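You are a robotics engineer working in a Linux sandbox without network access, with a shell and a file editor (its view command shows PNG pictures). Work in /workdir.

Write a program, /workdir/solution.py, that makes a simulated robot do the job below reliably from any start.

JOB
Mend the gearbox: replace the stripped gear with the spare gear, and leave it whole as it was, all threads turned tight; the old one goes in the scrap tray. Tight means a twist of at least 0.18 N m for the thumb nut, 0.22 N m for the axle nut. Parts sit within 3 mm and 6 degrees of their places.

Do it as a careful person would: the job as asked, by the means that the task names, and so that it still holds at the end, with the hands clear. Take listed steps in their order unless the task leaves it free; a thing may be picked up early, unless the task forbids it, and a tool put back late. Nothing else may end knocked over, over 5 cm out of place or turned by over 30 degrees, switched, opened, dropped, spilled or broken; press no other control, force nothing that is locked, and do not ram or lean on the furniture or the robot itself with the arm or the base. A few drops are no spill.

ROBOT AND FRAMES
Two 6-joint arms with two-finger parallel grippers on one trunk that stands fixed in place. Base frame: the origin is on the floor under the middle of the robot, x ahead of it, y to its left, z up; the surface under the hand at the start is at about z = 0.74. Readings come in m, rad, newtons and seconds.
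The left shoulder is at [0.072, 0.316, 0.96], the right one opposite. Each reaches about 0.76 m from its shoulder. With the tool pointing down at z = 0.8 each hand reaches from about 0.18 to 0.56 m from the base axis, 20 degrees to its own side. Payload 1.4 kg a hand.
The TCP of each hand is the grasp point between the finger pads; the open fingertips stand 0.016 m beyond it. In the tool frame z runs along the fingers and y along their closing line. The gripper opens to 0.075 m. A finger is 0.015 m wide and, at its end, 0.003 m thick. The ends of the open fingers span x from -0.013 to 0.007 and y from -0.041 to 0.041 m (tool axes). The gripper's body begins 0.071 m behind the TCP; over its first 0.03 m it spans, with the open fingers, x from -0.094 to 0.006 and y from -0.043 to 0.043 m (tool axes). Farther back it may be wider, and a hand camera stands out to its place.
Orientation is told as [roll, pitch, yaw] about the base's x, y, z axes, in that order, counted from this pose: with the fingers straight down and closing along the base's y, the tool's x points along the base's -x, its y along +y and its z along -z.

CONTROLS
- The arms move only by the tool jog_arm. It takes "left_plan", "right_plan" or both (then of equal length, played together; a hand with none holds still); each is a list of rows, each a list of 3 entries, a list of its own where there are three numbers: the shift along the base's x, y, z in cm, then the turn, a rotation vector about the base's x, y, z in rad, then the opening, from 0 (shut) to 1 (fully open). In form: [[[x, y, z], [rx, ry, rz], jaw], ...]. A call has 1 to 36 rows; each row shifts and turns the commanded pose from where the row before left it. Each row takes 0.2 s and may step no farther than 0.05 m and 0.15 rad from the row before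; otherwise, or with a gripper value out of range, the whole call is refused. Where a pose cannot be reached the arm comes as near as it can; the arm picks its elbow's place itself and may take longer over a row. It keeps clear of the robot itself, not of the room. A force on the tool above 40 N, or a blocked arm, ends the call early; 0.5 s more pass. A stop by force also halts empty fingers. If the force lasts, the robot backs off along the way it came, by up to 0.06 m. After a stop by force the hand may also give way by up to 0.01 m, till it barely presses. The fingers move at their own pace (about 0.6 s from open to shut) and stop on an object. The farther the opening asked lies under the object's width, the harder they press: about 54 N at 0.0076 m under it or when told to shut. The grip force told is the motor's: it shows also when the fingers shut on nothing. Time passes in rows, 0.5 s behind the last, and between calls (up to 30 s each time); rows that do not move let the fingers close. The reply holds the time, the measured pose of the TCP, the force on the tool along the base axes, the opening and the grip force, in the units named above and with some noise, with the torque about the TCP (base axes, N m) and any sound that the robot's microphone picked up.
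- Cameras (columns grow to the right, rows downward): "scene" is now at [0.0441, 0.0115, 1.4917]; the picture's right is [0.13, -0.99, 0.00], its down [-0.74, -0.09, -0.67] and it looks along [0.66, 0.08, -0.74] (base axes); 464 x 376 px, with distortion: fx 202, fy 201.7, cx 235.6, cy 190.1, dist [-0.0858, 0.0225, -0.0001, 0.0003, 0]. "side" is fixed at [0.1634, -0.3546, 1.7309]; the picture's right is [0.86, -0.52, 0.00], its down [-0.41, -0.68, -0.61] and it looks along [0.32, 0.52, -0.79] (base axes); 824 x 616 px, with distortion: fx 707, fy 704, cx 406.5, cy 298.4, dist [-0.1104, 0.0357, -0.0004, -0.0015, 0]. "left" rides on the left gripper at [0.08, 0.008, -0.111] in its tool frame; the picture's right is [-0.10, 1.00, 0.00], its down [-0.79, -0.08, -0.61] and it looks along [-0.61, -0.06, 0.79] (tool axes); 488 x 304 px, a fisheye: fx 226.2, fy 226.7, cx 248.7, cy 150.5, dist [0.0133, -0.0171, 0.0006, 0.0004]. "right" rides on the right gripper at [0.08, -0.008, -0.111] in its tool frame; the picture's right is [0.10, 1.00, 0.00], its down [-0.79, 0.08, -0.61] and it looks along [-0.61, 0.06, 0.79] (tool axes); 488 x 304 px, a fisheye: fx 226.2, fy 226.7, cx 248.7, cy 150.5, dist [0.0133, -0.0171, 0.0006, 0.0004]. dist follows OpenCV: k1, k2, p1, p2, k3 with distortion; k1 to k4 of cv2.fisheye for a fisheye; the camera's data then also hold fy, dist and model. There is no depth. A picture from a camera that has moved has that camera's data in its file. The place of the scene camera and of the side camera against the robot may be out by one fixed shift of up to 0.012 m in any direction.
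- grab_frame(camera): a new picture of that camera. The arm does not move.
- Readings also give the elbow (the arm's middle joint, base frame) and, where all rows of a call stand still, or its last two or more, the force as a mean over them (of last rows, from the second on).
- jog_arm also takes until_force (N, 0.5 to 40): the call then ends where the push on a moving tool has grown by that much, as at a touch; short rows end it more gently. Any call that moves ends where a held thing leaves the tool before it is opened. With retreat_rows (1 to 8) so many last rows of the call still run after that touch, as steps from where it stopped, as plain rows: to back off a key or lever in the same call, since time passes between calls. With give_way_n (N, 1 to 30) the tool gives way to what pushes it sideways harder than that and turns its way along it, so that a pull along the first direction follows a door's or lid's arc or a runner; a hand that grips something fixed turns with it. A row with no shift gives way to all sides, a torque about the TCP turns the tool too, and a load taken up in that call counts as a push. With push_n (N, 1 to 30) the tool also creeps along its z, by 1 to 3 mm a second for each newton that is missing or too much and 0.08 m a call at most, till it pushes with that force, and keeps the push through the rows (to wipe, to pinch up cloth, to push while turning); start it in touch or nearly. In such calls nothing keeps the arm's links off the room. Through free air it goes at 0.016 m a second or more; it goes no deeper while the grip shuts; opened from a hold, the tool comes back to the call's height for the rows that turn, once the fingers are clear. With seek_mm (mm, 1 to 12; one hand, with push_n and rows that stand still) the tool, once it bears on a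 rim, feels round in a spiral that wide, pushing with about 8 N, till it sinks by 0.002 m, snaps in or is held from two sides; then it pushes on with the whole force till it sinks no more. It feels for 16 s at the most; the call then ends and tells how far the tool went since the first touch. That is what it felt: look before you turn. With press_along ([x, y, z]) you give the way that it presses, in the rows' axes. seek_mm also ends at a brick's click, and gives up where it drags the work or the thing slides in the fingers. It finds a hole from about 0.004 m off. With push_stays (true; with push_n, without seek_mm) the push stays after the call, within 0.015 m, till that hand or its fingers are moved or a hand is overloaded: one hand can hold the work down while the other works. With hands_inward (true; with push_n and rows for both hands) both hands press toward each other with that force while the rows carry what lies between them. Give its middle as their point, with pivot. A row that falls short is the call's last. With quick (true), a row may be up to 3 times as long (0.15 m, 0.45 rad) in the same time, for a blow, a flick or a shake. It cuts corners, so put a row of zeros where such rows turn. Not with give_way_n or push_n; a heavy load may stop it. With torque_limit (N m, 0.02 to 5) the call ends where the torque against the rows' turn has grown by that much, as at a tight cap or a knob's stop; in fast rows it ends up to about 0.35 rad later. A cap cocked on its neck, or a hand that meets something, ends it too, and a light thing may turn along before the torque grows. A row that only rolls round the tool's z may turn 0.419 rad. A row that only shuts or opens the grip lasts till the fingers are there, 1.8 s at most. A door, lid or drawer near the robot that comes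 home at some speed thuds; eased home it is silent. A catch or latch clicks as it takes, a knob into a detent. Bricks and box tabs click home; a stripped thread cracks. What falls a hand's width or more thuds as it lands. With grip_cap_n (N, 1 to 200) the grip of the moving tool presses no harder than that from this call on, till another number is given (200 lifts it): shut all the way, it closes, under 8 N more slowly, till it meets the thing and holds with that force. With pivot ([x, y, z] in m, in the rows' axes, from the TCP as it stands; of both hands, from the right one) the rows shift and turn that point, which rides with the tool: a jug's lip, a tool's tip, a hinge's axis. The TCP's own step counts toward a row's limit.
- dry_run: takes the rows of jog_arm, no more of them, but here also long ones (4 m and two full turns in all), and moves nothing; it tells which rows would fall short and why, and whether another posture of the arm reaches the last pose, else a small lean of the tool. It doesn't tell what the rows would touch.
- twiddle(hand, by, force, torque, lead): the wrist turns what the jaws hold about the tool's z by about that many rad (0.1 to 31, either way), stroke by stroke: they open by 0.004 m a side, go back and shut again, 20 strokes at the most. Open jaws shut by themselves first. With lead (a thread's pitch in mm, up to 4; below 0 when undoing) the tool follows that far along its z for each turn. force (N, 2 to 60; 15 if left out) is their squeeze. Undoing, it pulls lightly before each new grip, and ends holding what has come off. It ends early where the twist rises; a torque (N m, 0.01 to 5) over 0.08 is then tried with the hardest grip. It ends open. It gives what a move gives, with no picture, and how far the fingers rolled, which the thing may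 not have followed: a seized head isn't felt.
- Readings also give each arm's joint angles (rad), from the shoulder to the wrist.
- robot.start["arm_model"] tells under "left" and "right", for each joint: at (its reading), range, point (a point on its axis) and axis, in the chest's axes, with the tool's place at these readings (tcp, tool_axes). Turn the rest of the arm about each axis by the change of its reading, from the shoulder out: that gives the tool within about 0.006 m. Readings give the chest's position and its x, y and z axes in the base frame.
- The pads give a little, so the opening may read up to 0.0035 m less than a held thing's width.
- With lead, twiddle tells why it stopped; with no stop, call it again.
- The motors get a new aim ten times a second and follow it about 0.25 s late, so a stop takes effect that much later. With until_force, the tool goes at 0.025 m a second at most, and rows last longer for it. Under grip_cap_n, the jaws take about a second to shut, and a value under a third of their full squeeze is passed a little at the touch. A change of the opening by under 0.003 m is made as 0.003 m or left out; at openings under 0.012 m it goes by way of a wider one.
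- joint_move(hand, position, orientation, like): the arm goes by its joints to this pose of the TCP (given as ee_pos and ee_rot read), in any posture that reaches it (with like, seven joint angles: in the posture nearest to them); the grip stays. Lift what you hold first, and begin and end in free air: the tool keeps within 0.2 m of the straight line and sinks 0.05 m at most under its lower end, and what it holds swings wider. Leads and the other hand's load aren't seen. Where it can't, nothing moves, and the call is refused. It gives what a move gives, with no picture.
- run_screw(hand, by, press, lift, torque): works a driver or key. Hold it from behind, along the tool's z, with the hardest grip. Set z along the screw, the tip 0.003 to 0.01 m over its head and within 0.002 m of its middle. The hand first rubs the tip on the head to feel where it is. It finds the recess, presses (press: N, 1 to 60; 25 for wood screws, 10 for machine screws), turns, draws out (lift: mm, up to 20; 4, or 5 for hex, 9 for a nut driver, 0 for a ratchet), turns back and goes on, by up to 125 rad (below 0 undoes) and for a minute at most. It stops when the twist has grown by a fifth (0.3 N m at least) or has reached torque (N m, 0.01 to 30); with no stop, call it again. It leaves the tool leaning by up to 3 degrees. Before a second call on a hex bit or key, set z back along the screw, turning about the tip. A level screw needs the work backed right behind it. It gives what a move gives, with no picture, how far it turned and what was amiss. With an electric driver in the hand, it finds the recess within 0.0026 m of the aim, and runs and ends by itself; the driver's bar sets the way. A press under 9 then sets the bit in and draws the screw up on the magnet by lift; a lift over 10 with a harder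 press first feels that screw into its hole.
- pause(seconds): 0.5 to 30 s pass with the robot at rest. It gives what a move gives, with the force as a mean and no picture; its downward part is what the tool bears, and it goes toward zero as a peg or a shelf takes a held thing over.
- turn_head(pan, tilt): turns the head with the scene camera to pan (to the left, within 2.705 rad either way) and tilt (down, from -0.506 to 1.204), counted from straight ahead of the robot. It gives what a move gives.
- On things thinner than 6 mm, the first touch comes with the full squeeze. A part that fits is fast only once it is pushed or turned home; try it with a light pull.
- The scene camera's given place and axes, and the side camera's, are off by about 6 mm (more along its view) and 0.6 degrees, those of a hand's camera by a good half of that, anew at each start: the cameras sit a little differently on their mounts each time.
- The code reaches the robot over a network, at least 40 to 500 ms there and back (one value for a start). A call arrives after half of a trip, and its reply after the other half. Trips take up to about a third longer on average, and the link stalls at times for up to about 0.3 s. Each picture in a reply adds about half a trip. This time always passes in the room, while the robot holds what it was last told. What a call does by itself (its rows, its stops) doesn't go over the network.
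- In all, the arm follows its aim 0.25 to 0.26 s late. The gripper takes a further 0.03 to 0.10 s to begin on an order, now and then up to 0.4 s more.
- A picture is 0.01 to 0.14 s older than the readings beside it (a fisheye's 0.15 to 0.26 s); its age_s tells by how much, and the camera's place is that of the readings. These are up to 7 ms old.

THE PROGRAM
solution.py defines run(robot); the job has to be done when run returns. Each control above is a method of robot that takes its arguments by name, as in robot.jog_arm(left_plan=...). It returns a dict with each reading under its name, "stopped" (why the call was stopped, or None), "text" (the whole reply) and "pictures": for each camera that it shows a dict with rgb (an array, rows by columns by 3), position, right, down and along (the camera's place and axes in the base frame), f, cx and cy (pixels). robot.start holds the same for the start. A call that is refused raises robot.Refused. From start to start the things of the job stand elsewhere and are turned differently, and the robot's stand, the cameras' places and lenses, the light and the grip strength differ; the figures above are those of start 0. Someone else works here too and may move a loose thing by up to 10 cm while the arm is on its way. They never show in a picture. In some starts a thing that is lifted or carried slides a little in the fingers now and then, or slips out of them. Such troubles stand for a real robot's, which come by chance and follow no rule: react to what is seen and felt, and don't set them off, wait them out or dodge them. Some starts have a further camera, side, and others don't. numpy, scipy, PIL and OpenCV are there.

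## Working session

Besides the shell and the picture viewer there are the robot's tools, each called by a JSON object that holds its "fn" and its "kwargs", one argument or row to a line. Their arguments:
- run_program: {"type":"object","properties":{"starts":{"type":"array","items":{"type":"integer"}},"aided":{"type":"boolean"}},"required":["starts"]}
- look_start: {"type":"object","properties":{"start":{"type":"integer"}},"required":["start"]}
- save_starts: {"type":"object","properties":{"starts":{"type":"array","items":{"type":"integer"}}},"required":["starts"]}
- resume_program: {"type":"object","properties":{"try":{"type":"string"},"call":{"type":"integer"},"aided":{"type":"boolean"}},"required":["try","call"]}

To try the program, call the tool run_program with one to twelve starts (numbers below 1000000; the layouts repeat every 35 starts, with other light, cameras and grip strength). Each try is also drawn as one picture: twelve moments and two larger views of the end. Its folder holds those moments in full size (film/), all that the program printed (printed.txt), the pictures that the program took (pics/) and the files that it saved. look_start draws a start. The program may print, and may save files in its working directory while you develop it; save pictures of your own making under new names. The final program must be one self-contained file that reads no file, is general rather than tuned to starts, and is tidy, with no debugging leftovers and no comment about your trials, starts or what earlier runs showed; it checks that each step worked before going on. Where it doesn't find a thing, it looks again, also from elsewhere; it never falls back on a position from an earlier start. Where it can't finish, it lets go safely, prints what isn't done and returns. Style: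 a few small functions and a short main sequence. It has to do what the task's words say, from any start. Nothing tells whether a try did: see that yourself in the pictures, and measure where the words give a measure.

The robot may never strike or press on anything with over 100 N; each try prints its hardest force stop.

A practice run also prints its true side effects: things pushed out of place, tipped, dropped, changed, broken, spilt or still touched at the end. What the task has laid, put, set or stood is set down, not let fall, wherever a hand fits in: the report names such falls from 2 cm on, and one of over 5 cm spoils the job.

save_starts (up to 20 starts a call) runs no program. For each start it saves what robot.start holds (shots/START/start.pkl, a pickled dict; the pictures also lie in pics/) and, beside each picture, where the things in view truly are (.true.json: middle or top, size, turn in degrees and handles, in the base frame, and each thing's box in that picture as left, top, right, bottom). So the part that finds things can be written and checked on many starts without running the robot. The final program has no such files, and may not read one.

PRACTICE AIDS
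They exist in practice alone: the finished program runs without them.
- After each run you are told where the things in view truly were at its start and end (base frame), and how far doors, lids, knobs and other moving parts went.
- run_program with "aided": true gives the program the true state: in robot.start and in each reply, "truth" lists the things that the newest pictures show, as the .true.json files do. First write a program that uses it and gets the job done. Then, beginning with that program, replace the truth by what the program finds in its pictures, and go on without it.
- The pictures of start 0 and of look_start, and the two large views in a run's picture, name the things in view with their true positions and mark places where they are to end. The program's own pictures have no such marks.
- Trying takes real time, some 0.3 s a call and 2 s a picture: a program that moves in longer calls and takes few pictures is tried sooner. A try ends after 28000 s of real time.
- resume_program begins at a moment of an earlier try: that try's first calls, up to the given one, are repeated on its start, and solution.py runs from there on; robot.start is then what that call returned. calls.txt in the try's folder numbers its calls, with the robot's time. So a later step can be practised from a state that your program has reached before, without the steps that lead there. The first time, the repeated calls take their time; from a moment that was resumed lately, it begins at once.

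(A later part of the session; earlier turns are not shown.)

```bash
cd /workdir && sed -n 1,330p src/job.py
```

```text
from bench import *


# ---------------------------------------------------------------- finding the things

TRAY_FLOOR = 0.004
TIGHT = 0.44  # N m as read, with the wrist's friction


def gearbox_poses(bench, view):
    """Where the gearbox may stand: under something like its axle nut, turned so that its bridge lies on red."""
    nut, bridge = bench.parts['axle nut'], bench.parts['bridge']
    level = np.array([0, 0, nut.seat[2, 3]])
    end = apply(bridge.seat, np.array([[x, y, 0.01] for x in (-0.015, 0.015) for y in np.linspace(-0.09, -0.03, 7)]))
    for _, T in likely_poses(view, nut, np.array([0.5, view.T[1, 3], TABLE_Z]) + level, 0.25, [], ANY):
        poses = [upright(T[:3, 3] - level, yaw) for yaw in np.radians(np.arange(0, 360, 3))]
        red = [view.likeness[view.pixels(view.project(apply(G, end)))][:, RED].mean() for G in poses]
        yield poses[np.argmax(ndimage.gaussian_filter1d(red, 2, mode='wrap'))]


def find_gearbox(bench):
    arm, whole = bench.left, [part for part in bench.parts.values() if part.name not in ('spare gear', 'tray')]
    for y in (0.26, 0.1, 0.34):
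        bench.travel(arm, hand_pose([0.41, y, 0.99], 0, 0.35))
        view = arm.view()
        for T in list(gearbox_poses(bench, view)):
            bench.mounted, arm.error = whole, np.zeros(6)
            for part in whole:
                part.T = T @ part.seat
            bench.fit(view, arm, None, LOST, WIDE)
            if (bench.gearbox_found() or 0) > SEEN:
                return
        bench.mounted, arm.error = [], np.zeros(6)
        for part in whole:
            part.T = None
    raise Failed('the gearbox was not found')


def square_up(bench):
    """Look at the gearbox from several places, and set its pose so that the hand's way between them agrees."""
    arm, seen, read = bench.left, [], []
    for offset in ([-0.04, -0.05, 0.2], [-0.04, 0.05, 0.2], [-0.04, -0.05, 0.2], [-0.04, -0.16, 0.2]):
        bench.travel(arm, hand_pose(bench.frame.T[:3, 3] + offset, 0, 0.15))
        view = arm.view()
        bench.fit(view, arm, None, LOST, WIDE)
        for part in bench.mounted[-3:]:
            find_turn(view, part, bench.standing(part))
        bench.fit(view, arm)
        if (bench.gearbox_found() or 0) > SEEN:
            seen.append(apply(inv(bench.frame.T), arm.tool[:3, 3])[:2] @ [1, 1j])
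            read.append(arm.reading[:2, 3] @ [1, 1j])
        if len(seen) > 1:
            yaw = np.angle(np.vdot(np.array(seen) - np.mean(seen), np.array(read) - np.mean(read)))
            origin = np.mean(read) - np.mean(seen) * np.exp(1j * yaw)
            change = upright([origin.real, origin.imag, TABLE_Z], yaw) @ inv(bench.frame.T)
            arm.correct(change @ arm.tool)
            for part in bench.mounted:
                part.T = change @ part.T
    if len(seen) < 3:
        raise Failed('the gearbox could not be measured')


def wake(bench, arm):
    """Raise the open hand and learn how its camera sits."""
    arm.resync()
    bench.move(arm, raised(arm.tool, 0.97 - arm.tool[2, 3]))
    sign = np.sign(arm.chain.points[0, 1])
    for y, yaw in ((0.2, -0.9), (0.12, -1.4), (0.3, -0.3)):
        bench.move(arm, hand_pose([0.28, y * sign, 0.97], yaw * sign))
        if arm.calibrate() > SEEN:
            return
    raise Failed(f'the {arm.side} camera does not show the fingers')


def views_of_table(bench):
    """Pictures of the table from the head and, from more and more places, from the left hand."""
    scene = lambda: View(bench.robot.grab_frame(camera='scene')['pictures']['scene'])
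    yield scene()
    if not bench.held:
        bench.left.opening = OPEN
        for x, y, yaw in ((-0.02, 0, 0), (0.03, -0.08, 1.5), (-0.12, -0.15, -0.5), (-0.2, -0.1, 0), (-0.15, 0.05, 0.8),
                          (0.03, 0.08, -1.5)):
            bench.travel(bench.left, hand_pose(bench.frame.T[:3, 3] + [x, y, 0.22], yaw, 0.15))
            yield bench.look(bench.left)
            yield scene()
    for pan in (0.4, -0.4, 0.0):
        bench.robot.turn_head(pan=pan, tilt=1.0)
        yield scene()


def whereabouts(bench, part):
    """Poses that a loose part may have: the last one known, then what ever more pictures suggest."""
    if part.T is not None:
        yield part.T
    part.T = None
    for view in views_of_table(bench):
        for score, T in likely_poses(view, part, np.array([0.5, 0.1, TABLE_Z]), 0.45, bench.standing()):
            if score > 0.35:
                yield T
                part.T = None


def sight(bench, arm, part):
    """Whether a picture from where the hand is shows the loose part, where it was thought to be or near there."""
    view, guess = bench.look(arm), part.T
    error = arm.error
    for part.T in [guess] + [T for _, T in likely_poses(view, part, guess[:3, 3], 0.12, bench.standing(part))]:
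        arm.error = error
        bench.fit(view, arm, part, TRACKED if arm is bench.left else LOST)
        find_turn(view, part, bench.standing(part))
        arm.error = error
        bench.fit(view, arm, part, TRACKED if arm is bench.left else LOST)
        if part.found > SEEN and part.shown > 15:
            return True
    arm.error, part.T = error, guess
    return False


# ---------------------------------------------------------------- taking from the table and setting down

def has_room(bench, arm, part, tool, heights):
    """Whether the open hand fits at this pose, short of the robot itself and the table's far side and left end."""
    X = apply(tool, hand_points(part.opening))
    bounds = np.maximum(bench.frame.T[:2, 3] + [0.1, 0.24], tool[:2, 3] + 0.05)
    return (clears(heights, X, 0.008) and np.all(X[:, :2] < bounds) and X[-45:, 2].min() > TABLE_Z + 0.012
            and np.all(X[:, 0] > 0.198 - 0.5 * np.maximum(0, X[:, 2] - 0.82))
            and arm.shortfall(tool) < 0.01 and arm.shortfall(raised(tool, 0.04), 0.05) < 0.03)


def grasp_yaw(bench, arm, lean, part, T, heights, either_way=False):
    """The handiest yaw for gripping a part that stands at T in the way it has to be held on its seat, if there is one."""
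    bearing, period = arm.chain.bearing(T[:3, 3]), min(part.period or 0.25, np.pi * (2 - either_way))
    first = wrapped(yaw_of(T) + bench.hand_yaw(part) - yaw_of(bench.seat(part)) - bearing, period)
    for off in sorted(first + period * np.arange(-8, 9), key=abs):
        if abs(off) < 2 and has_room(bench, arm, part, grasp_pose(part, T[:3, 3], bearing + off, lean), heights):
            return bearing + off


def holds(bench):
    """Arms and leans of the fingers, the handiest first."""
    arms = bench.left, bench.right
    return [(arm, np.radians(lean)) for leans in ((0, 30, 42), (52,)) for arm in arms for lean in leans]


def choose_grasp(bench, part, arm, lean):
    """Arm, yaw and lean for taking a part from the table, and whether that is the hold wished for."""
    heights = height_map(bench.standing(part), 0.006)
    for a, slant, makeshift in [(arm, lean, False)] + [(*hold, True) for hold in holds(bench)]:
        yaw = grasp_yaw(bench, a, slant, part, part.T, heights, makeshift)
        if yaw is not None:
            return a, yaw, slant, not makeshift


def locate(bench, part, arm, lean=0.0):
    """Find a loose part and stand a hand over it; return how that hand is to take it."""
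    bench.loosen(part)
    above = max(0.035, part.height - part.grip_z + 0.028)
    for part.T in whereabouts(bench, part):
        for _ in range(3):
            grasp, guess = choose_grasp(bench, part, arm, lean), part.T
            if grasp is None:
                break
            hand, yaw, slant, _ = grasp
            hand.opening = part.opening
            bench.travel(hand, raised(grasp_pose(part, guess[:3, 3], yaw, slant), above))
            if not sight(bench, hand, part):
                break
            grasp = choose_grasp(bench, part, arm, lean)
            if grasp and grasp[0] is hand and grasp[2] == slant and abs(grasp[1] - yaw) < 0.15 \
                    and norm(part.T[:2, 3] - guess[:2, 3]) < 0.01:
                return grasp
    raise Failed(f'the {part.name} was not found')


def come_to(bench, arm, goal):
    bench.move(arm, goal, speed=0.006)
    bench.trim(arm, goal, 0.0015)
    if arm.tool[2, 3] > goal[2, 3] + 0.006:
        bench.move(arm, raised(arm.tool, 0.02), speed=0.01)
        raise Failed('something is in the way of the fingers')


def take(bench, arm, part):
    arm.grip(0, grip_cap_n=200)
    bench.hold(arm, part)


def fetch(bench, part, arm, lean=0.0):
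    """Take a part from the table with this arm and lean, by way of another spot if it can't be had so where it is."""
    for _ in range(3):
        hand, yaw, slant, as_wished = locate(bench, part, arm, lean)
        come_to(bench, hand, grasp_pose(part, part.T[:3, 3], yaw, slant))
        take(bench, hand, part)
        bench.move(hand, raised(hand.tool, 0.025), speed=0.01)
        if as_wished:
            return
        park(bench, hand, arm, lean)
    raise Failed(f'the {part.name} could not be gripped as needed')


def free_spot(bench, arm, next_arm, next_lean):
    """A pose on the table in which the held part can be left, and taken again with that arm and lean.

    It is near by, and only for a hand-over in the strip that both arms reach."""
    part, handing_over = bench.held, bench.right in (arm, next_arm)
    here, end = apply(arm.tool, arm.point), 0.09 if handing_over else 0.6
    spots = [np.array([x, y, TABLE_Z]) for x in np.arange(0.28, 0.5, 0.02) for y in np.arange(-0.16, end, 0.02)]
    spots.sort(key=lambda p: norm(p - here) + 2 * max(0, (0.04 if handing_over else 0.16) - p[1]))
    foot, turn = underside(part), yaw_of(inv(bench.in_hand))
    for margins in ((0.028, 0.014), (0.014, 0.008)):
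        wide, close = (height_map(bench.standing(), margin) for margin in margins)
        for p, off in product(spots, (0, 0.5, -0.5, 1, -1, 1.5, -1.5)):
            T = upright(p, arm.chain.bearing(p) + off - turn)
            X = apply(T, foot)
            if (X[:, 0].min() > 0.245 and X[:, 1].max() < bench.frame.T[1, 3] + 0.24 and clears(wide, X, 1)
                    and has_room(bench, arm, part, T @ inv(bench.in_hand), close)
                    and grasp_yaw(bench, next_arm, next_lean, part, T, close) is not None):
                return T
    raise Failed(f'there is no free spot for the {part.name}')


def set_down(bench, arm, T):
    """From just above, lower the held part to the pose T and leave it there."""
    part = bench.held
    for depth in (0.004, 0.009, 0.014):
        goal = raised(T, -depth) @ inv(bench.in_hand)
        bench.move(arm, goal, speed=0.006)
        if arm.tool[2, 3] > goal[2, 3] + 0.002:
            break
    stands = arm.tool @ bench.in_hand
    if stands[2, 3] > T[2, 3] + 0.008:
        bench.move(arm, raised(arm.tool, 0.03), speed=0.01)
        raise Failed(f'something is in the way of the {part.name}')
    part.T = upright([*stands[:2, 3], T[2, 3]], yaw_of(stands))
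    bench.let_go(arm, part)


def check_hold(bench, arm, taught=None):
    """See how the held part sits in the fingers, in which it may have turned or slid."""
    part, view, best = bench.held, bench.look(arm, taught), (-1, None)
    for slide in (0, 0.005, 0.01):
        part.T = arm.tool @ pose([0, 0, slide]) @ bench.in_hand
        examine(bench, view, part, IN_HAND)
        best = max(best, (part.found, part.T), key=lambda entry: entry[0])
        if part.found > SEEN:
            break
    bench.in_hand = inv(arm.tool) @ best[1]
    arm.point = bench.in_hand[:3, 3].copy()


def park(bench, arm, next_arm, next_lean=0.0):
    part, T = bench.held, free_spot(bench, arm, next_arm, next_lean)
    bench.travel(arm, raised(T, 0.022) @ inv(bench.in_hand))
    check_hold(bench, arm)
    set_down(bench, arm, T)
    bench.parked.append(part)


# ---------------------------------------------------------------- off and on the gearbox

def lift_off(bench):
    """Draw the held part up till it is clear of what it sat on."""
    arm, part = bench.left, bench.held
    top = bench.frame.T[2, 3] + part.clear + 0.006
    goal = raised(arm.tool, max(0.002, top - apply(arm.tool, arm.point)[2]))
    for extra in (0, 0.008, 0.016):
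        bench.move(arm, raised(goal, extra), speed=0.008)
        if apply(arm.tool, arm.point)[2] > top - 0.004:
            return
    raise Failed(f'the {part.name} does not come off')


def approach(bench, part, yaw):
    """Bring the open left hand round a part that is on its pin."""
    arm = bench.left
    arm.opening, goal = part.opening, grasp_pose(part, part.T[:3, 3], yaw, part.lean)
    bench.travel(arm, raised(goal, 0.025))
    bench.look(arm)
    come_to(bench, arm, goal)


def examine(bench, view, part, slack):
    """Fit one part to a picture whose camera is placed already; whether it shows there."""
    others, part.slack = bench.standing(part), slack
    align(view, [part], others, view.T[:3, 3], np.zeros(6))
    if not part.is_long:
        find_turn(view, part, others)
        align(view, [part], others, view.T[:3, 3], np.zeros(6))
    return part.found > SEEN and part.shown > 15


def height_on_pin(bench, part):
    """How far above its seat a part is on its pin, as the left hand sees it from where it is; None if it is not there."""
    bench.loosen(part)
    seat = part.T = bench.seat(part)
    view, best = bench.look(bench.left), (0, None)
    for height in np.arange(0, part.clear - part.seat[2, 3], 0.005):
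        part.T = raised(seat, height)
        if examine(bench, view, part, ON_PIN) and part.found > best[0]:
            best = part.found, part.T
        if best[0] > 0.6:
            break
    part.T = best[1]
    return None if part.T is None else part.T[2, 3] - seat[2, 3]


def is_seated(bench, part):
    height = height_on_pin(bench, part)
    return height is not None and height < 0.0025


TRIES = [(0, 0, 0), (0, 0, 0), (0, 0, 1), (0, 0, -1), (1, 0, 0), (-1, 0, 0), (0, 1, 0), (0, -1, 0),
         (1, 1, 2), (-1, -1, -2), (1, -1, 1), (-1, 1, -1), (2, 0, 0), (-2, 0, 0), (0, 2, 0), (0, -2, 0)]


def seat_for_held(bench, hand_yaw):
    """The held part's pose on its seat: in mesh with its neighbour, and turned so that the hand comes nearest to this yaw."""
    part, seat = bench.held, bench.seat(bench.held)
    if part.mesh:
        driver = bench.parts[part.mesh[0]]
        seat = seat @ upright(yaw=part.mesh[1] * wrapped(yaw_of(driver.T) - yaw_of(bench.seat(driver)), driver.period))
    turn = wrapped(hand_yaw - yaw_of(seat @ inv(bench.in_hand)))
    return seat @ upright(yaw=turn - (wrapped(turn, part.period) if part.period and not part.pitch else 0))


def lower_onto(bench, hand_yaw):
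    """Lower the held part down its pin, to its seat or a nut to its thread; where it catches, lift, look and aim anew."""
    arm, part, seat = bench.left, bench.held, seat_for_held(bench, hand_yaw)
    height = lambda: (arm.tool @ bench.in_hand)[2, 3] - seat[2, 3]
    level, taught = bench.frame.T[2, 3] + part.clear - seat[2, 3] + 0.004, bench.taught.get(part)
```

```bash
cd /workdir && sed -n 330,640p src/job.py
```

```text
    level, taught = bench.frame.T[2, 3] + part.clear - seat[2, 3] + 0.004, bench.taught.get(part)
    bench.travel(arm, raised(seat, level + 0.012) @ inv(bench.in_hand))
    check_hold(bench, arm, taught)
    seat = seat_for_held(bench, hand_yaw)
    for x, y, turn in TRIES:
        offset = upright([0.0009 * x, 0.0009 * y, 0], 0.0009 * turn / part.radius)
        aim = lambda h: raised(seat @ offset, h) @ inv(bench.in_hand)
        bench.move(arm, aim(level), speed=0.005)
        bench.look(arm, taught)
        arm.point = bench.in_hand[:3, 3].copy()
        bench.trim(arm, aim(height()), 0.0006)
        target = height()
        while part.run + 0.001 < height() < target + 0.004:
            target = max(height() - 0.014, part.run - 0.004)
            bench.move(arm, aim(target), speed=0.004)
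        if height() < (part.run + 0.002 if part.pitch else 0.004):
            part.T = raised(seat, part.run)
            return
        level = height() + 0.004
        bench.move(arm, aim(level + 0.004), speed=0.005)
    raise Failed(f'the {part.name} does not go on')


# ---------------------------------------------------------------- nuts

def plan_strokes(bench, part):
    """Choose the hand's lean at a nut, and the widest span of yaws through which it can turn it so.

    At the least of these leans the wrist stands right over the nut, and the arm's long links keep still."""
    top = bench.seat(part)[:3, 3] + [0, 0, part.run]
    yaws = yaw_of(bench.frame.T) + np.radians(np.arange(part.sweep[0], part.sweep[1] + 1, 5))
    for lean in np.radians([10, 15, 20, 25]):
        spans, count = ndimage.label([bench.left.shortfall(grasp_pose(part, top, yaw, lean)) < 0.005 for yaw in yaws])
        span = max((yaws[spans == k + 1] for k in range(count)), key=len, default=[])
        if len(span) > len(yaws) / 2:
            part.lean, part.span = lean, (span[0], span[-1])
            return
    raise Failed(f'the {part.name} is out of reach')


def arc(T, centre, angle):
    """The poses, row by row, in which a hand at T turns about an upright axis."""
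    return [twist(np.r_[0, 0, 0, 0, 0, a], centre) @ T for a in np.linspace(0, angle, int(abs(angle) / 0.115) + 2)[1:]]


def stroke(arm, part, angle, press=0.0, **options):
    """Shut on a nut and turn it, with the command lower by press; whether the turn ran to its end."""
    arm.opening = 0
    arm.queue([arm.aim] * 2)
    ran_free = arm.follow(arm.joints(arc(raised(arm.tool, -press), part.T[:3, 3], angle)), grip_cap_n=200, **options)
    if arm.width < part.width - 0.008:
        raise Slipped(f'the {part.name} is not on its stud')
    return ran_free


def comes_away(arm):
    """Pull lightly on the gripped nut; whether it is off its thread."""
    start = arm.tool
    for pull in (0.016, 0.024, 0.032):
        arm.go(raised(start, pull), speed=0.012)
        if arm.tool[2, 3] > start[2, 3] + 0.009:
            return True
        if arm.force[2] < -6:
            return False
    arm.go(start, speed=0.012)
    return False


def swing_back(bench, part, yaw, bias):
    """Open and go round the nut to this yaw, aiming off by bias; return how to aim off next time."""
    arm, centre = bench.left, part.T[:3, 3]
    goal, bearing = grasp_pose(part, centre, yaw, part.lean), arm.chain.bearing(centre)
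    angle = wrapped(yaw - bearing) - wrapped(yaw_of(arm.tool) - bearing)
    arm.resync()
    arm.opening = part.opening
    arm.queue([arm.aim] * 2)
    poses = arc(grasp_pose(part, centre, yaw - angle, part.lean), centre, angle)
    if not arm.follow(arm.joints([pose(bias * (i + 1) / len(poses)) @ T for i, T in enumerate(poses)])):
        raise Failed(f'the hand was stopped at the {part.name}: {arm.stopped}')
    bench.look(arm)
    miss = (goal - arm.tool)[:3, 3]
    bench.trim(arm, goal, 0.002, 0.003)
    return np.clip(bias + 0.7 * miss, -0.008, 0.008)


def unscrew(bench, part):
    """Undo a nut stroke by stroke, with a light pull after the last ones, and end holding it."""
    arm, bias, (first, last) = bench.left, np.zeros(3), part.span
    approach(bench, part, first)
    bench.loosen(part)
    top, step = bench.seat(part)[2, 3] + part.run, part.pitch * (last - first) / (2 * np.pi)
    for _ in range(int(1.6 * part.run / step)):
        in_hand = inv(arm.tool) @ part.T
        part.T = raised(part.T, min(step, top - part.T[2, 3]))
        if stroke(arm, part, last - first) and part.T[2, 3] > top - 0.001 and comes_away(arm):
            part.T = arm.tool @ in_hand
            return bench.hold(arm, part)
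        bias = swing_back(bench, part, first, bias)
    raise Failed(f'the {part.name} does not come off its thread')


def tighten(arm, part, room):
    """Grip a nut and turn it on in small steps, through room at most; whether its twist grew to TIGHT."""
    arm.grip(0, grip_cap_n=200)
    start, torques = arm.reading, [0.0]
    for angle in np.arange(0.07, min(room, 0.9), 0.05):
        arm.play([twist(np.r_[0, 0, 0, 0, 0, -angle], part.T[:3, 3]) @ start] * 2)
        torques.append(arm.torque[2])
        if min(torques[-2:]) > TIGHT:
            return True
        if arm.stopped or angle > 0.2 and max(torques) < 0.2:
            break
    return False


def screw_on(bench, part):
    """Set the held nut on its thread, run it down and turn it tight."""
    arm, bias, (last, first) = bench.left, np.zeros(3), part.span
    lower_onto(bench, first)
    bench.release()
    to_go, limit, span = part.run, 0.25, first - last
    while to_go > -part.run / 2:
        start = arm.tool
        ran_free = stroke(arm, part, -span, 0.002, torque_limit=limit if to_go < 0.002 else 0.5)
        turned = span / 2 - wrapped(yaw_of(arm.tool) - yaw_of(start) + span / 2)
        to_go -= part.pitch * max(turned, 0.3) / (2 * np.pi)
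        part.T = raised(bench.seat(part), max(to_go, 0))
        bias = swing_back(bench, part, first, bias)
        if not ran_free:
            if tighten(arm, part, span):
                return bench.let_go(arm, part)
            limit = min(limit + 0.05, 0.45)
            swing_back(bench, part, first, np.zeros(3))
    raise Failed(f'the {part.name} does not get tight')


# ---------------------------------------------------------------- the job

def survey(bench):
    """Wake both arms, and find the gearbox, the spare gear and the tray."""
    for arm in (bench.right, bench.left):
        wake(bench, arm)
    find_gearbox(bench)
    square_up(bench)
    for name in ('axle nut', 'near thumb nut', 'far thumb nut'):
        plan_strokes(bench, bench.parts[name])
    bench.travel(bench.left, hand_pose([0.26, bench.frame.T[1, 3] + 0.1, 0.97], 0))
    for name in ('tray', 'spare gear'):
        bench.parts[name].T = next(whereabouts(bench, bench.parts[name]), None)


def overlook(bench):
    """Put the open left hand where its camera shows the whole gearbox."""
    bench.left.opening = OPEN
    bench.travel(bench.left, hand_pose(bench.frame.T[:3, 3] + [-0.04, -0.04, 0.2], 0, 0.15))


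def is_on_pin(bench, part):
    if part in bench.mounted or part in bench.parked:
        return part in bench.mounted
    known = part.T
    if known is not None and norm((known - bench.seat(part))[:2, 3]) > 0.03:
        return False
    overlook(bench)
    return height_on_pin(bench, part) is not None


def take_off(bench, part):
    """Take a part off the gearbox and end holding it."""
    if part.pitch:
        unscrew(bench, part)
    else:
        approach(bench, part, bench.hand_yaw(part))
        bench.taught[part] = bench.left.error
        take(bench, bench.left, part)
    lift_off(bench)


def get(bench, part):
    """Have a part in the left hand, from wherever it is."""
    if is_on_pin(bench, part):
        take_off(bench, part)
    else:
        fetch(bench, part, bench.left, part.lean)


def put_aside(bench, part):
    get(bench, part)
    park(bench, bench.left, bench.left, part.lean)


def way_into_tray(bench, part, T):
    """Arm, yaw and lean with which a part can be stood at T."""
    heights = height_map(bench.standing(part, bench.parts['tray']), 0.006)
    for arm, lean in holds(bench):
        yaw = grasp_yaw(bench, arm, lean, part, T, heights)
        if yaw is not None:
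            return arm, yaw, lean
    raise Failed('the scrap tray is out of reach')


def has_its_colour(view, part):
    """Whether the picture has the part's colour on what shows of its main body."""
    body = part.solids[0]
    uv = view.project(apply(part.T, spaced(body.outline * 0.7, body.z[1], 0.002)))
    return view.likeness[view.pixels(uv[view.is_free(uv)])][:, body.material].sum() > 0.2 * view.is_free(uv).sum()


def scrap(bench, part):
    """Take the stripped gear off and stand it in the tray, with a new grip if the left hand can't reach there as it is."""
    tray = bench.parts['tray']
    if is_on_pin(bench, part):
        take_off(bench, part)
    for tray.T in whereabouts(bench, tray):
        for _ in range(3):
            guess = raised(tray.T, TRAY_FLOOR)
            arm, yaw, lean = way_into_tray(bench, part, guess)
            if bench.holder is not arm or abs(lean_of(inv(bench.in_hand)) - lean) > 0.2:
                if bench.held:
                    park(bench, bench.holder, arm, lean)
                fetch(bench, part, arm, lean)
            turn = yaw - yaw_of(inv(bench.in_hand))
            bench.travel(arm, raised(upright(guess[:3, 3], turn), 0.045) @ inv(bench.in_hand))
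            check_hold(bench, arm)
            if not sight(bench, arm, tray):
                break
            if norm(tray.T[:2, 3] - guess[:2, 3]) < 0.012:
                set_down(bench, arm, raised(upright(tray.T[:3, 3], turn), TRAY_FLOOR))
                if not has_its_colour(bench.look(arm), part):
                    raise Failed(f'the {part.name} is not in the tray')
                return
    raise Failed('the scrap tray was not found')


def put_on(bench, part):
    """Fetch a part, put it on its seat, a nut turned tight, and see that it sits there."""
    arm = bench.left
    if part.mesh:
        overlook(bench)
        driver = bench.parts[part.mesh[0]]
        find_turn(bench.look(arm), driver, bench.standing(driver))
    get(bench, part)
    if part.pitch:
        screw_on(bench, part)
    else:
        lower_onto(bench, bench.hand_yaw(part))
        bench.let_go(arm, part)
    if not is_seated(bench, part):
        overlook(bench)
        if not is_seated(bench, part):
            raise Failed(f'the {part.name} is not on its seat')
    part.T = upright(bench.seat(part)[:3, 3], yaw_of(bench.seat(part) if part.is_long else part.T))
    bench.mounted.append(part)


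def free_hands(bench):
    """Set down what is held, and open a hand that is shut."""
    for arm in (bench.left, bench.right):
        arm.resync()
        if arm is bench.holder:
            if norm((apply(arm.tool, arm.point) - bench.seat(bench.held)[:3, 3])[:2]) < 0.01:
                lift_off(bench)
            park(bench, arm, arm, bench.held.lean)
        if arm.opening == 0:
            arm.grip(np.clip(arm.width + 0.015, 0.04, OPEN))


def withdraw(bench):
    """Take both hands away from the work, empty."""
    free_hands(bench)
    for arm in sorted((bench.left, bench.right), key=lambda arm: -arm.tool[2, 3]):
        bench.rest(arm)


def insist(bench, step, *parts):
    """Do a step, beginning it anew a few times if something goes wrong; whether it got done."""
    for attempt in range(5):
        try:
            if attempt:
                free_hands(bench)
            step(bench, *parts)
            return True
        except (Failed, bench.robot.Refused) as trouble:
            print(f'Trouble: {trouble}.')
    return False


def mend(bench):
    parts = bench.parts
    over_the_gear = [parts[name] for name in ('output gear', 'bridge', 'far thumb nut', 'near thumb nut',
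                                              'wheel', 'spacer', 'axle nut')]
    steps = ([(survey,)] + [(put_aside, part) for part in reversed(over_the_gear)] + [(scrap, parts['stripped gear'])]
             + [(put_on, part) for part in [parts['spare gear']] + over_the_gear])
    while steps and insist(bench, *steps[0]):
        steps.pop(0)
    insist(bench, withdraw)
    for step, *things in steps:
        print('Not done:', step.__name__.replace('_', ' '), *[f'the {part.name}' for part in things])


def run(robot):
    mend(Bench(robot))
```

```bash
cd /workdir && cat dev.py build.py tmp/harness_full.py tmp/harness_drop.py summ.py seg.sh ov.py
```

```text
"""development helpers: logging, checkpoints"""
import sys,pickle,os,time
sys.path.insert(0,'/workdir/src')
import numpy as np
np.set_printoptions(precision=1,suppress=True,linewidth=220)
TRUE={'wheel':'drive wheel','near thumb nut':'thumb nut','far thumb nut':'thumb nut','bridge':'bearing bridge','tray':'scrap tray'}
class Logged:
    def __init__(s,robot,n=0): s.r=robot;s.start=robot.start;s.Refused=robot.Refused;s.log=[];s.n=n;s.views=[];s.truth=None;s.last=None
    def __getattr__(s,name):
        if name.startswith('__'): raise AttributeError(name)
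        def f(**k):
            r=getattr(s.r,name)(**k);s.n+=1;s.log.append(pickle.dumps((s.n,name,k,{a:b for a,b in r.items() if a!='pictures'})))
            if r.get('pictures'): s.pic=list(r['pictures'].values())[0]
            if 'time_s' in r and 'left_ee_pos' in r: s.last=r
            if r.get('truth'): s.truth=r['truth']
            return r
        return f
def extra(r):
    return ' | '.join(l for l in r['text'].split('\n') if not l.startswith(('left_','right_','chest','head','time_s','left joints allow','right joints allow')))
def attach(b,robot): b.robot=b.left.robot=b.right.robot=robot
def save(b,tag=''):
    r=b.robot;attach(b,None);pickle.dump((b,r.n),open(f'state_{r.n}.pkl','wb'));attach(b,r);print('checkpoint',tag,r.n)
def load(robot,path):
    b,n=pickle.load(open('/workdir/runs/'+path,'rb'));attach(b,Logged(robot,n))
    import parts
    for k,p in parts.make_parts().items():
        o=b.parts[k].__dict__
        o.update({a:v for a,v in p.__dict__.items() if a not in('T','slack','shown','found','lean','span')})
    if 'left_ee_pos' in robot.start: b.left.read(robot.start);b.right.read(robot.start)
    return b
def packed(pic):
    import cv2
    return dict(pic,rgb=cv2.imencode('.jpg',pic['rgb'][...,::-1],[cv2.IMWRITE_JPEG_QUALITY,95,cv2.IMWRITE_JPEG_SAMPLING_FACTOR,cv2.IMWRITE_JPEG_SAMPLING_FACTOR_444])[1])
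def record(b,arm,view,tag=''):
    b.robot.views.append(dict(n=b.robot.n,tag=tag,pic=packed(b.robot.pic),T=view.T,tool=arm.tool,side=arm.side,mount=arm.mount,width=arm.width,poses={k:p.T for k,p in b.parts.items()},
        mounted=[p.name for p in b.mounted],held=b.held and b.held.name,found={k:(p.shown,p.found) for k,p in b.parts.items()},truth=b.robot.truth))
def truth(b,name):
    return [(np.array(t.get('centre',t.get('top')))*1e3,t.get('yaw'),t.get('tilt')) for t in (b.robot.truth or []) if t['name']==TRUE.get(name,name)]
def dump(b): pickle.dump((b.robot.log,b.robot.views),open('log.pkl','wb'))
def trace(b):
    """print and record every fit and every move"""
    import bench,arm as A
    def short(b,arm):
        s=''
        if b.held:
            T=arm.tool@b.in_hand;d=A.difference(T,b.seat(b.held))*1e3
            s=' off %s'%d if A.norm(d[:2])<15 else ' at %s'%(T[:3,3]*1e3)
        else: s=' tcp %s yaw %.0f'%((arm.tool[:3,3]-(b.frame.T[:3,3] if b.frame.T is not None else 0))*1e3,np.degrees(A.yaw_of(arm.tool)))
        return s
    if getattr(bench.Bench,'traced',0): return
    bench.Bench.traced=1
    fit0,move0,nudge0,grip0=bench.Bench.fit,bench.Bench.move,A.Arm.nudge,A.Arm.grip
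    head=lambda:'%d t%.0f'%(b.robot.n,b.robot.last['time_s'] if b.robot.last else 0)
    def fit(s,view,arm,part=None,*a,**k):
        fit0(s,view,arm,part,*a,**k)
        if s.robot.views and s.robot.views[-1]['n']==s.robot.n: s.robot.views.pop()
        record(s,arm,view,s.held.name if s.held else part.name if part else '')
        g=s.gearbox_found() if arm is s.left else None
        print(head(),' fit',arm.side[0],'err',arm.error*1e3,'box %s'%(g and round(g,2)),*['%s %d/%.2f'%(p.name,p.shown,p.found) for p in(part,s.held) if p],
              ('hand %s %s'%(s.in_hand[:3,3]*1e3,s.in_hand[:2,2]*1e3)+short(s,arm) if s.held else ''),(part.T[:2,3]*1e3,round(np.degrees(A.yaw_of(part.T)))) if part else '',truth(s,(part or s.held).name) if part or s.held else '')
    def move(s,arm,*p,**k):
        try: move0(s,arm,*p,**k)
        finally: print(head(),' move',arm.side[0],short(s,arm),'miss',(arm.tool[:3,3]-p[-1][:3,3])*1e3,'F',arm.force,'w %.1f'%(arm.width*1e3),extra(s.robot.last)[:150])
    def nudge(arm,sh): nudge0(arm,sh);print(head(),' nudge',sh[:2]*1e3,short(b,arm))
    def grip(arm,o,**k): grip0(arm,o,**k);print(head(),' grip %.0f w %.1f'%(o*1e3,arm.width*1e3),short(b,arm),extra(b.robot.last)[:150])
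    bench.Bench.fit,bench.Bench.move,A.Arm.nudge,A.Arm.grip=fit,move,nudge,grip
def steps(b,job):
    """print and checkpoint around the job's steps"""
    import arm as A
    if getattr(job,'wrapped_steps',0): return
    job.wrapped_steps=1
    def wrap(name,keep=False):
        f=getattr(job,name)
        def g(*a,**k):
            print('>>',name,*[x.name for x in a if hasattr(x,'name')],flush=True)
            r=f(*a,**k)
            if keep:
                save(b,name+' '+' '.join(x.name for x in a if hasattr(x,'name')));print('   real time',time.strftime('%H:%M:%S'),*[(x.name,x.T is not None and x.T[:3,3]*1e3,truth(b,x.name)) for x in a if hasattr(x,'name')])
            elif name in('sight','height_on_pin','tighten','stroke_span'): print('<<',name,r,a[-2].torque if name=='tighten' and 0 else '')
            return r
        setattr(job,name,g)
    for n in('survey','put_aside','scrap','put_on'): wrap(n,True)
    for n in('find_gearbox','square_up','fetch','park','lower_onto','sight','height_on_pin','tighten','free_hands','set_down','lift_off'): wrap(n)
    s0,c0,h0=job.stroke,A.Arm.calibrate,job.check_hold
    def stroke(arm,part,*a,**k):
        z=arm.tool[2,3];r=s0(arm,part,*a,**k)
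        print(b.robot.n,' stroke yaw %.0f rise %.1f h %.1f'%(np.degrees(A.yaw_of(arm.tool)),(arm.tool[2,3]-z)*1e3,(part.T-b.seat(part))[2,3]*1e3),'nut',(A.inv(arm.tool)@part.T)[:3,3]*1e3,'F',arm.force,'Mz %.2f w %.1f'%(arm.torque[2],arm.width*1e3),extra(b.robot.last)[:70],[(float(t[0][2]),t[1]) for t in truth(b,part.name) if A.norm(t[0][:2]/1e3-part.T[:2,3])<.02]);return r
    def calibrate(arm):
        r=c0(arm);print(b.robot.n,' calibrate',arm.side,round(r,2),A.difference(arm.mount,A.MOUNTS[arm.side])*1e3);return r
    def check_hold(bench,arm,*a):
        h0(bench,arm,*a);p=b.held;T=arm.tool@b.in_hand
        print('   hold',p.name,'%d/%.2f'%(p.shown,p.found),b.in_hand[:3,3]*1e3,b.in_hand[:2,2]*1e3,'at',T[:3,3]*1e3,round(np.degrees(A.yaw_of(T))),truth(b,p.name))
    w0,k0=job.comes_away,job.has_its_colour
    def comes_away(arm):
        z=arm.tool[2,3];r=w0(arm);print(b.robot.n,' pull',r,'rise %.1f'%((arm.tool[2,3]-z)*1e3),arm.force);return r
    def has_its_colour(view,part):
        body=part.solids[0];uv=view.project(A.apply(part.T,A.spaced(body.outline*.7,body.z[1],.002)));f=view.is_free(uv)
        print('   colour',f.sum(),view.likeness[view.pixels(uv[f])][:,body.material].mean().round(2));return k0(view,part)
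    job.comes_away,job.has_its_colour=comes_away,has_its_colour
    job.stroke,A.Arm.calibrate,job.check_hold=stroke,calibrate,check_hold
"""joins the modules in src/ into one file: python3 build.py [target]"""
import sys,re
out='''"""Mends the gearbox: takes it apart down to the stripped gear, scraps that, and builds it up again with the spare."""
'''
for n in('vis','parts','arm','bench','job'):
    s=open(f'/workdir/src/{n}.py').read()
    out+=re.sub(r'^from (vis|parts|arm|bench) import \*\n','',s,flags=re.M)
open(sys.argv[1] if len(sys.argv)>1 else '/workdir/solution.py','w').write(out)
print(len(out.split('\n')),'lines')
import sys;sys.path.insert(0,'/workdir')
from dev import *
import job
from job import *
def run(robot):
    out,sys.stdout=sys.stdout,open('trace.txt','w',buffering=1)
    b=Bench(Logged(robot));trace(b);steps(b,job)
    try:
        job.mend(b)
    finally:
        dump(b);sys.stdout=out
        for l in open('trace.txt'):
            if l.startswith(('Trouble','Not done')): print(l[:110].strip())
import sys;sys.path.insert(0,'/workdir')
from dev import *
import job
from job import *
class Dropper(Logged):
    at=None
    def jog_arm(s,**k):
        if s.at is not None and 'left_plan' in k:
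            rows=[list(r) for r in k['left_plan']];left=0
            for r in rows:
                if s.at is not None:
                    s.at-=np.hypot(*r[0][:2])/100
                    if s.at<0: s.at=None;left=4
                if left: r[2]=s.open;left-=1
            k['left_plan']=rows
        return Logged.__getattr__(s,'jog_arm')(**k)
def true_of(b,part,taken):
    c=[t for t in (b.robot.truth or []) if t['name']==TRUE.get(part.name,part.name)]
    if 'thumb' in part.name: c=[t for t in c if all(norm(np.array(t['centre'][:2])-p[:2])>.008 for p in taken)]
    return c[0] if c else None
def run(robot):
    out,sys.stdout=sys.stdout,open('trace.txt','w',buffering=1)
    b=Bench(Dropper(robot));trace(b);steps(b,job);rng=np.random.default_rng(int(abs(robot.start['left_ee_pos'][0])*1e6));res=[];scenes=[]
    try:
        job.survey(b);arm=b.left
        for n in('axle nut','spacer','wheel','near thumb nut','far thumb nut','bridge','output gear','stripped gear'):
            p=b.parts[n];taken=[q.T[:3,3] for q in b.parts.values() if 'thumb' in q.name and q is not p and q.T is not None]
            try:
                job.take_off(b,p);at=rng.uniform(.005,.11)
                if n in('wheel','bridge') and rng.random()<.5: job.park(b,arm,arm);continue
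                b.robot.at,b.robot.open=at,p.opening/OPEN
                try: job.park(b,arm,arm,p.lean)
                except Slipped: pass
                b.robot.at=None
                if p.T is not None: continue
                arm.opening=OPEN;n0=b.robot.n;t=None
                for x,y,z,yaw,lean in((-.04,-.04,.2,0,.15),(.03,-.08,.22,1.5,.15),(-.12,-.15,.22,-.5,.15),(-.17,-.03,.13,0,.3),(-.15,.05,.22,.8,.15)):
                    b.travel(arm,hand_pose(b.frame.T[:3,3]+[x,y,z],yaw,lean));b.look(arm);t=true_of(b,p,taken) or t
                b.robot.grab_frame(camera='scene');scenes.append((b.robot.n,packed(b.robot.pic)));t=true_of(b,p,taken) or t
                if t:
                    c=np.array(t['centre']);H=height_map(b.standing(),.008)
                    if arm.shortfall(hand_pose(c+[0,0,.07],arm.chain.bearing(c),.35))<.02 and c[0]>.22:
                        for off,lean in((0,.35),(1.3,0)):
                            T=hand_pose([*c[:2],t['foot_top_z'][1]+.045],arm.chain.bearing(c)+off,lean);X=apply(T,hand_points(OPEN))
                            b.travel(arm,raised(T,max(0,(heights_under(H,X)-X[:,2]).max()+.015)));b.look(arm)
                    p.T=upright([*c[:2],t['foot_top_z'][0]])
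                res.append(dict(name=n,at=at,first=n0,last=b.robot.n,truth=t,axle=b.frame.T[:3,3]))
                print('Drop',n,'%.0f'%(at*1e3),t and (((np.array(t['centre'])-b.frame.T[:3,3])*1e3).round().tolist(),t['tilt']))
            except (Failed,robot.Refused) as e:
                print('Trouble',n,e);b.robot.at=None
                try: job.free_hands(b)
                except Failed: break
    finally:
        dump(b);pickle.dump((res,scenes),open('drops.pkl','wb'));sys.stdout=out
        for l in open('trace.txt'):
            if l.startswith(('Trouble','Drop')): print(l[:110].strip())
"""summ.py run -> troubles, pecks and durations of each start"""
import sys,glob,re,os
for d in sorted(glob.glob(f'/workdir/runs/{sys.argv[1]}*')):
    f=d+'/trace.txt' if os.path.exists(d+'/trace.txt') else d+'/printed.txt'
    n=t=t0=0;out=[];pecks=None;ft=0
    for l in open(f):
        m=re.match(r'(\d+) t(\d+)',l)
        if m: n,t=int(m[1]),int(m[2])
        if l.startswith('>> lower_onto'): pecks=-1
        elif pecks is not None and ' fit l' in l and ' off ' in l: pecks+=1
        if l.startswith('<< tighten False'): ft+=1
        if l.startswith('Trouble'): out.append(f'\n    !! {n} {l.strip()[9:130]}\n   ')
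        if l.startswith('checkpoint'):
            w=l.split();out.append('%s:%ds%s%s'%(''.join(x[:3] for x in w[2:-1]) or 'survey',t-t0,'' if pecks is None else '/p%d'%pecks,'/f%d'%ft if ft else ''));t0=t;pecks=None;ft=0
    print(os.path.basename(d),*out)
#!/bin/bash
# seg.sh run from to [width]
awk -v a=$2 -v b=$3 '{ if ($1 ~ /^[0-9]+$/) n=$1+0; if (n>=a && n<=b) print }' $(ls runs/$1*/trace.txt runs/$1*/printed.txt 2>/dev/null | tail -1) | sed -e 's/array(//g; s/np.float64//g; s/stops so far: [0-9]*//; s/  */ /g; s/\[ /[/g' | cut -c1-${4:-210}
"""python3 ov.py run scale cols tags|numbers [crop] -> tmp/a.png pictures with the model's edges"""
import sys,pickle;sys.path.insert(0,'/workdir/src')
from bench import *
import glob,importlib.util
spec=importlib.util.spec_from_file_location('mont','/workdir/mont.py');M=importlib.util.module_from_spec(spec);spec.loader.exec_module(M)
class Fake:
    def __init__(s,pic): s.pic=dict(pic,rgb=cv2.imdecode(pic['rgb'],1)[...,::-1]) if pic['rgb'].ndim<3 else pic
    def grab_frame(s,camera): return {'pictures':{camera:s.pic}}
def view_of(r):
    a=Arm.__new__(Arm);a.robot=Fake(r['pic']);a.side=r['side'];a.mount=r['mount'];a.width=r['width']
    a.__class__=type('A',(Arm,),{'tool':r['tool']});return a.view()
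def parts_of(r):
    P=make_parts()
    for k,T in r['poses'].items(): P[k].T=T
    return P
def overlay(view,parts,scale=2,crop=None,dots=True):
    im=(255*np.clip(view.rgb[...,::-1]/235,0,1)**.7).astype(np.uint8);im=cv2.resize(im,None,fx=scale,fy=scale,interpolation=cv2.INTER_CUBIC)
    if dots:
        fr=cv2.resize(view.free,None,fx=scale,fy=scale,interpolation=cv2.INTER_NEAREST);im[cv2.morphologyEx(fr,cv2.MORPH_GRADIENT,np.ones((2,2)))>0]=(255,0,255)
        X,n,sides,weight,_=visible_edges(view,parts,[])
        if len(X):
            w,t=match(*find_edges(view,X,n,sides,2),np.zeros(len(X)),.6)
            for p,ww in zip(view.project(X),w): cv2.circle(im,tuple(np.round(((p+.5)*scale-.5)*16).astype(int)),12,(0,255,0) if ww>.5 else (0,0,255) if ww<.2 else (0,160,255),-1,cv2.LINE_AA,4)
    if crop: im=im[int(crop[1]*scale):int(crop[3]*scale),int(crop[0]*scale):int(crop[2]*scale)]
    return im
if __name__=='__main__':
    log,views=pickle.load(open(glob.glob(f'runs/{sys.argv[1]}*/log.pkl')[0],'rb'))
    sel=sys.argv[4].split(',');views=[r for r in views if r['tag'] in sel or str(r['n']) in sel or sel==['all'] or any('-' in s and s[0].isdigit() and int(s.split('-')[0])<=r['n']<=int(s.split('-')[1]) for s in sel)]
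    crop=(134,30,364,240) if 'crop' in sys.argv else None
    M.mont([overlay(view_of(r),[p for p in parts_of(r).values() if p.T is not None],float(sys.argv[2]),crop,'plain' not in sys.argv) for r in views],'tmp/a.png',int(sys.argv[3]),1,labels=[f"{r['n']} {r['tag']}" for r in views])
```

```bash
cd /workdir && grep -n "Trouble" runs/030_start43/trace.txt runs/029_start96/trace.txt | cut -c1-200; n=$(grep -n "Trouble" runs/030_start43/trace.txt | head -1 | cut -d: -f1); sed -n "$((n-12)),$((n+2))p" runs/030_start43/trace.txt | sed -e 's/array(//g; s/np.float64//g; s/stops so far: [0-9]*//; s/  */ /g; s/\[ /[/g' | cut -c1-260
```

```text
runs/030_start43/trace.txt:189:Trouble near thumb nut the left arm was stopped: out of reach
runs/029_start96/trace.txt:560:Trouble: the spare gear does not go on.
runs/029_start96/trace.txt:995:Trouble: the near thumb nut does not go on.
247 t705 move l tcp [-86.6 -91.6 105.7] yaw -21 miss [2.2 0.2 0.7] F [1.2 0.9 -2. ] w 74.7 
248 t708 move l tcp [-39.9 -39.8 199. ] yaw 0 miss [0.1 0.2 -1. ] F [-4.7 0. -1.4] w 74.7 
250 t709 fit l err [-5.3 -1.1 2. 10.2 -26.9 68.7] box 0.72 
251 t715 move l tcp [31.5 -79.6 216.4] yaw 86 miss [1.5 0.4 -3.6] F [-0.8 0.3 0.2] w 74.7 
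253 t716 fit l err [-8.4 -2.1 2.3 19.6 -42.3 72.3] box 0.74 
254 t723 move l tcp [-120.6 -150.1 221. ] yaw -29 miss [-0.6 -0.1 1. ] F [3.8 -1.7 1.5] w 74.7 
256 t724 fit l err [-5.8 -2.6 1.6 17.5 -29.4 71.4] box 0.73 
257 t728 move l tcp [-168.4 -30.4 133.3] yaw -0 miss [1.6 -0.4 3.3] F [1.4 -1. 0.6] w 74.7 
259 t729 fit l err [-4.8 -3. 2.7 5.7 -31.5 75.6] box 0.66 
260 t734 move l tcp [-149.8 48.7 217.2] yaw 46 miss [0.2 -1.3 -2.8] F [-2.4 -0.5 -0.9] w 74.7 
262 t735 fit l err [-5. -0.6 2.8 16.3 -34.9 70.4] box 0.69 
265 t741 move l tcp [-249.9 54.9 108.3] yaw 12 miss [24.7 -1.3 3.3] F [0.9 -0.6 0.3] w 74.7 
Trouble near thumb nut the left arm was stopped: out of reach
>> free_hands
267 t746 move l tcp [-1.6 47.6 189. ] yaw 41 miss [-0.2 0.8 -0.5] F [-5.1 -0.4 -1.3] w 40.7 
```

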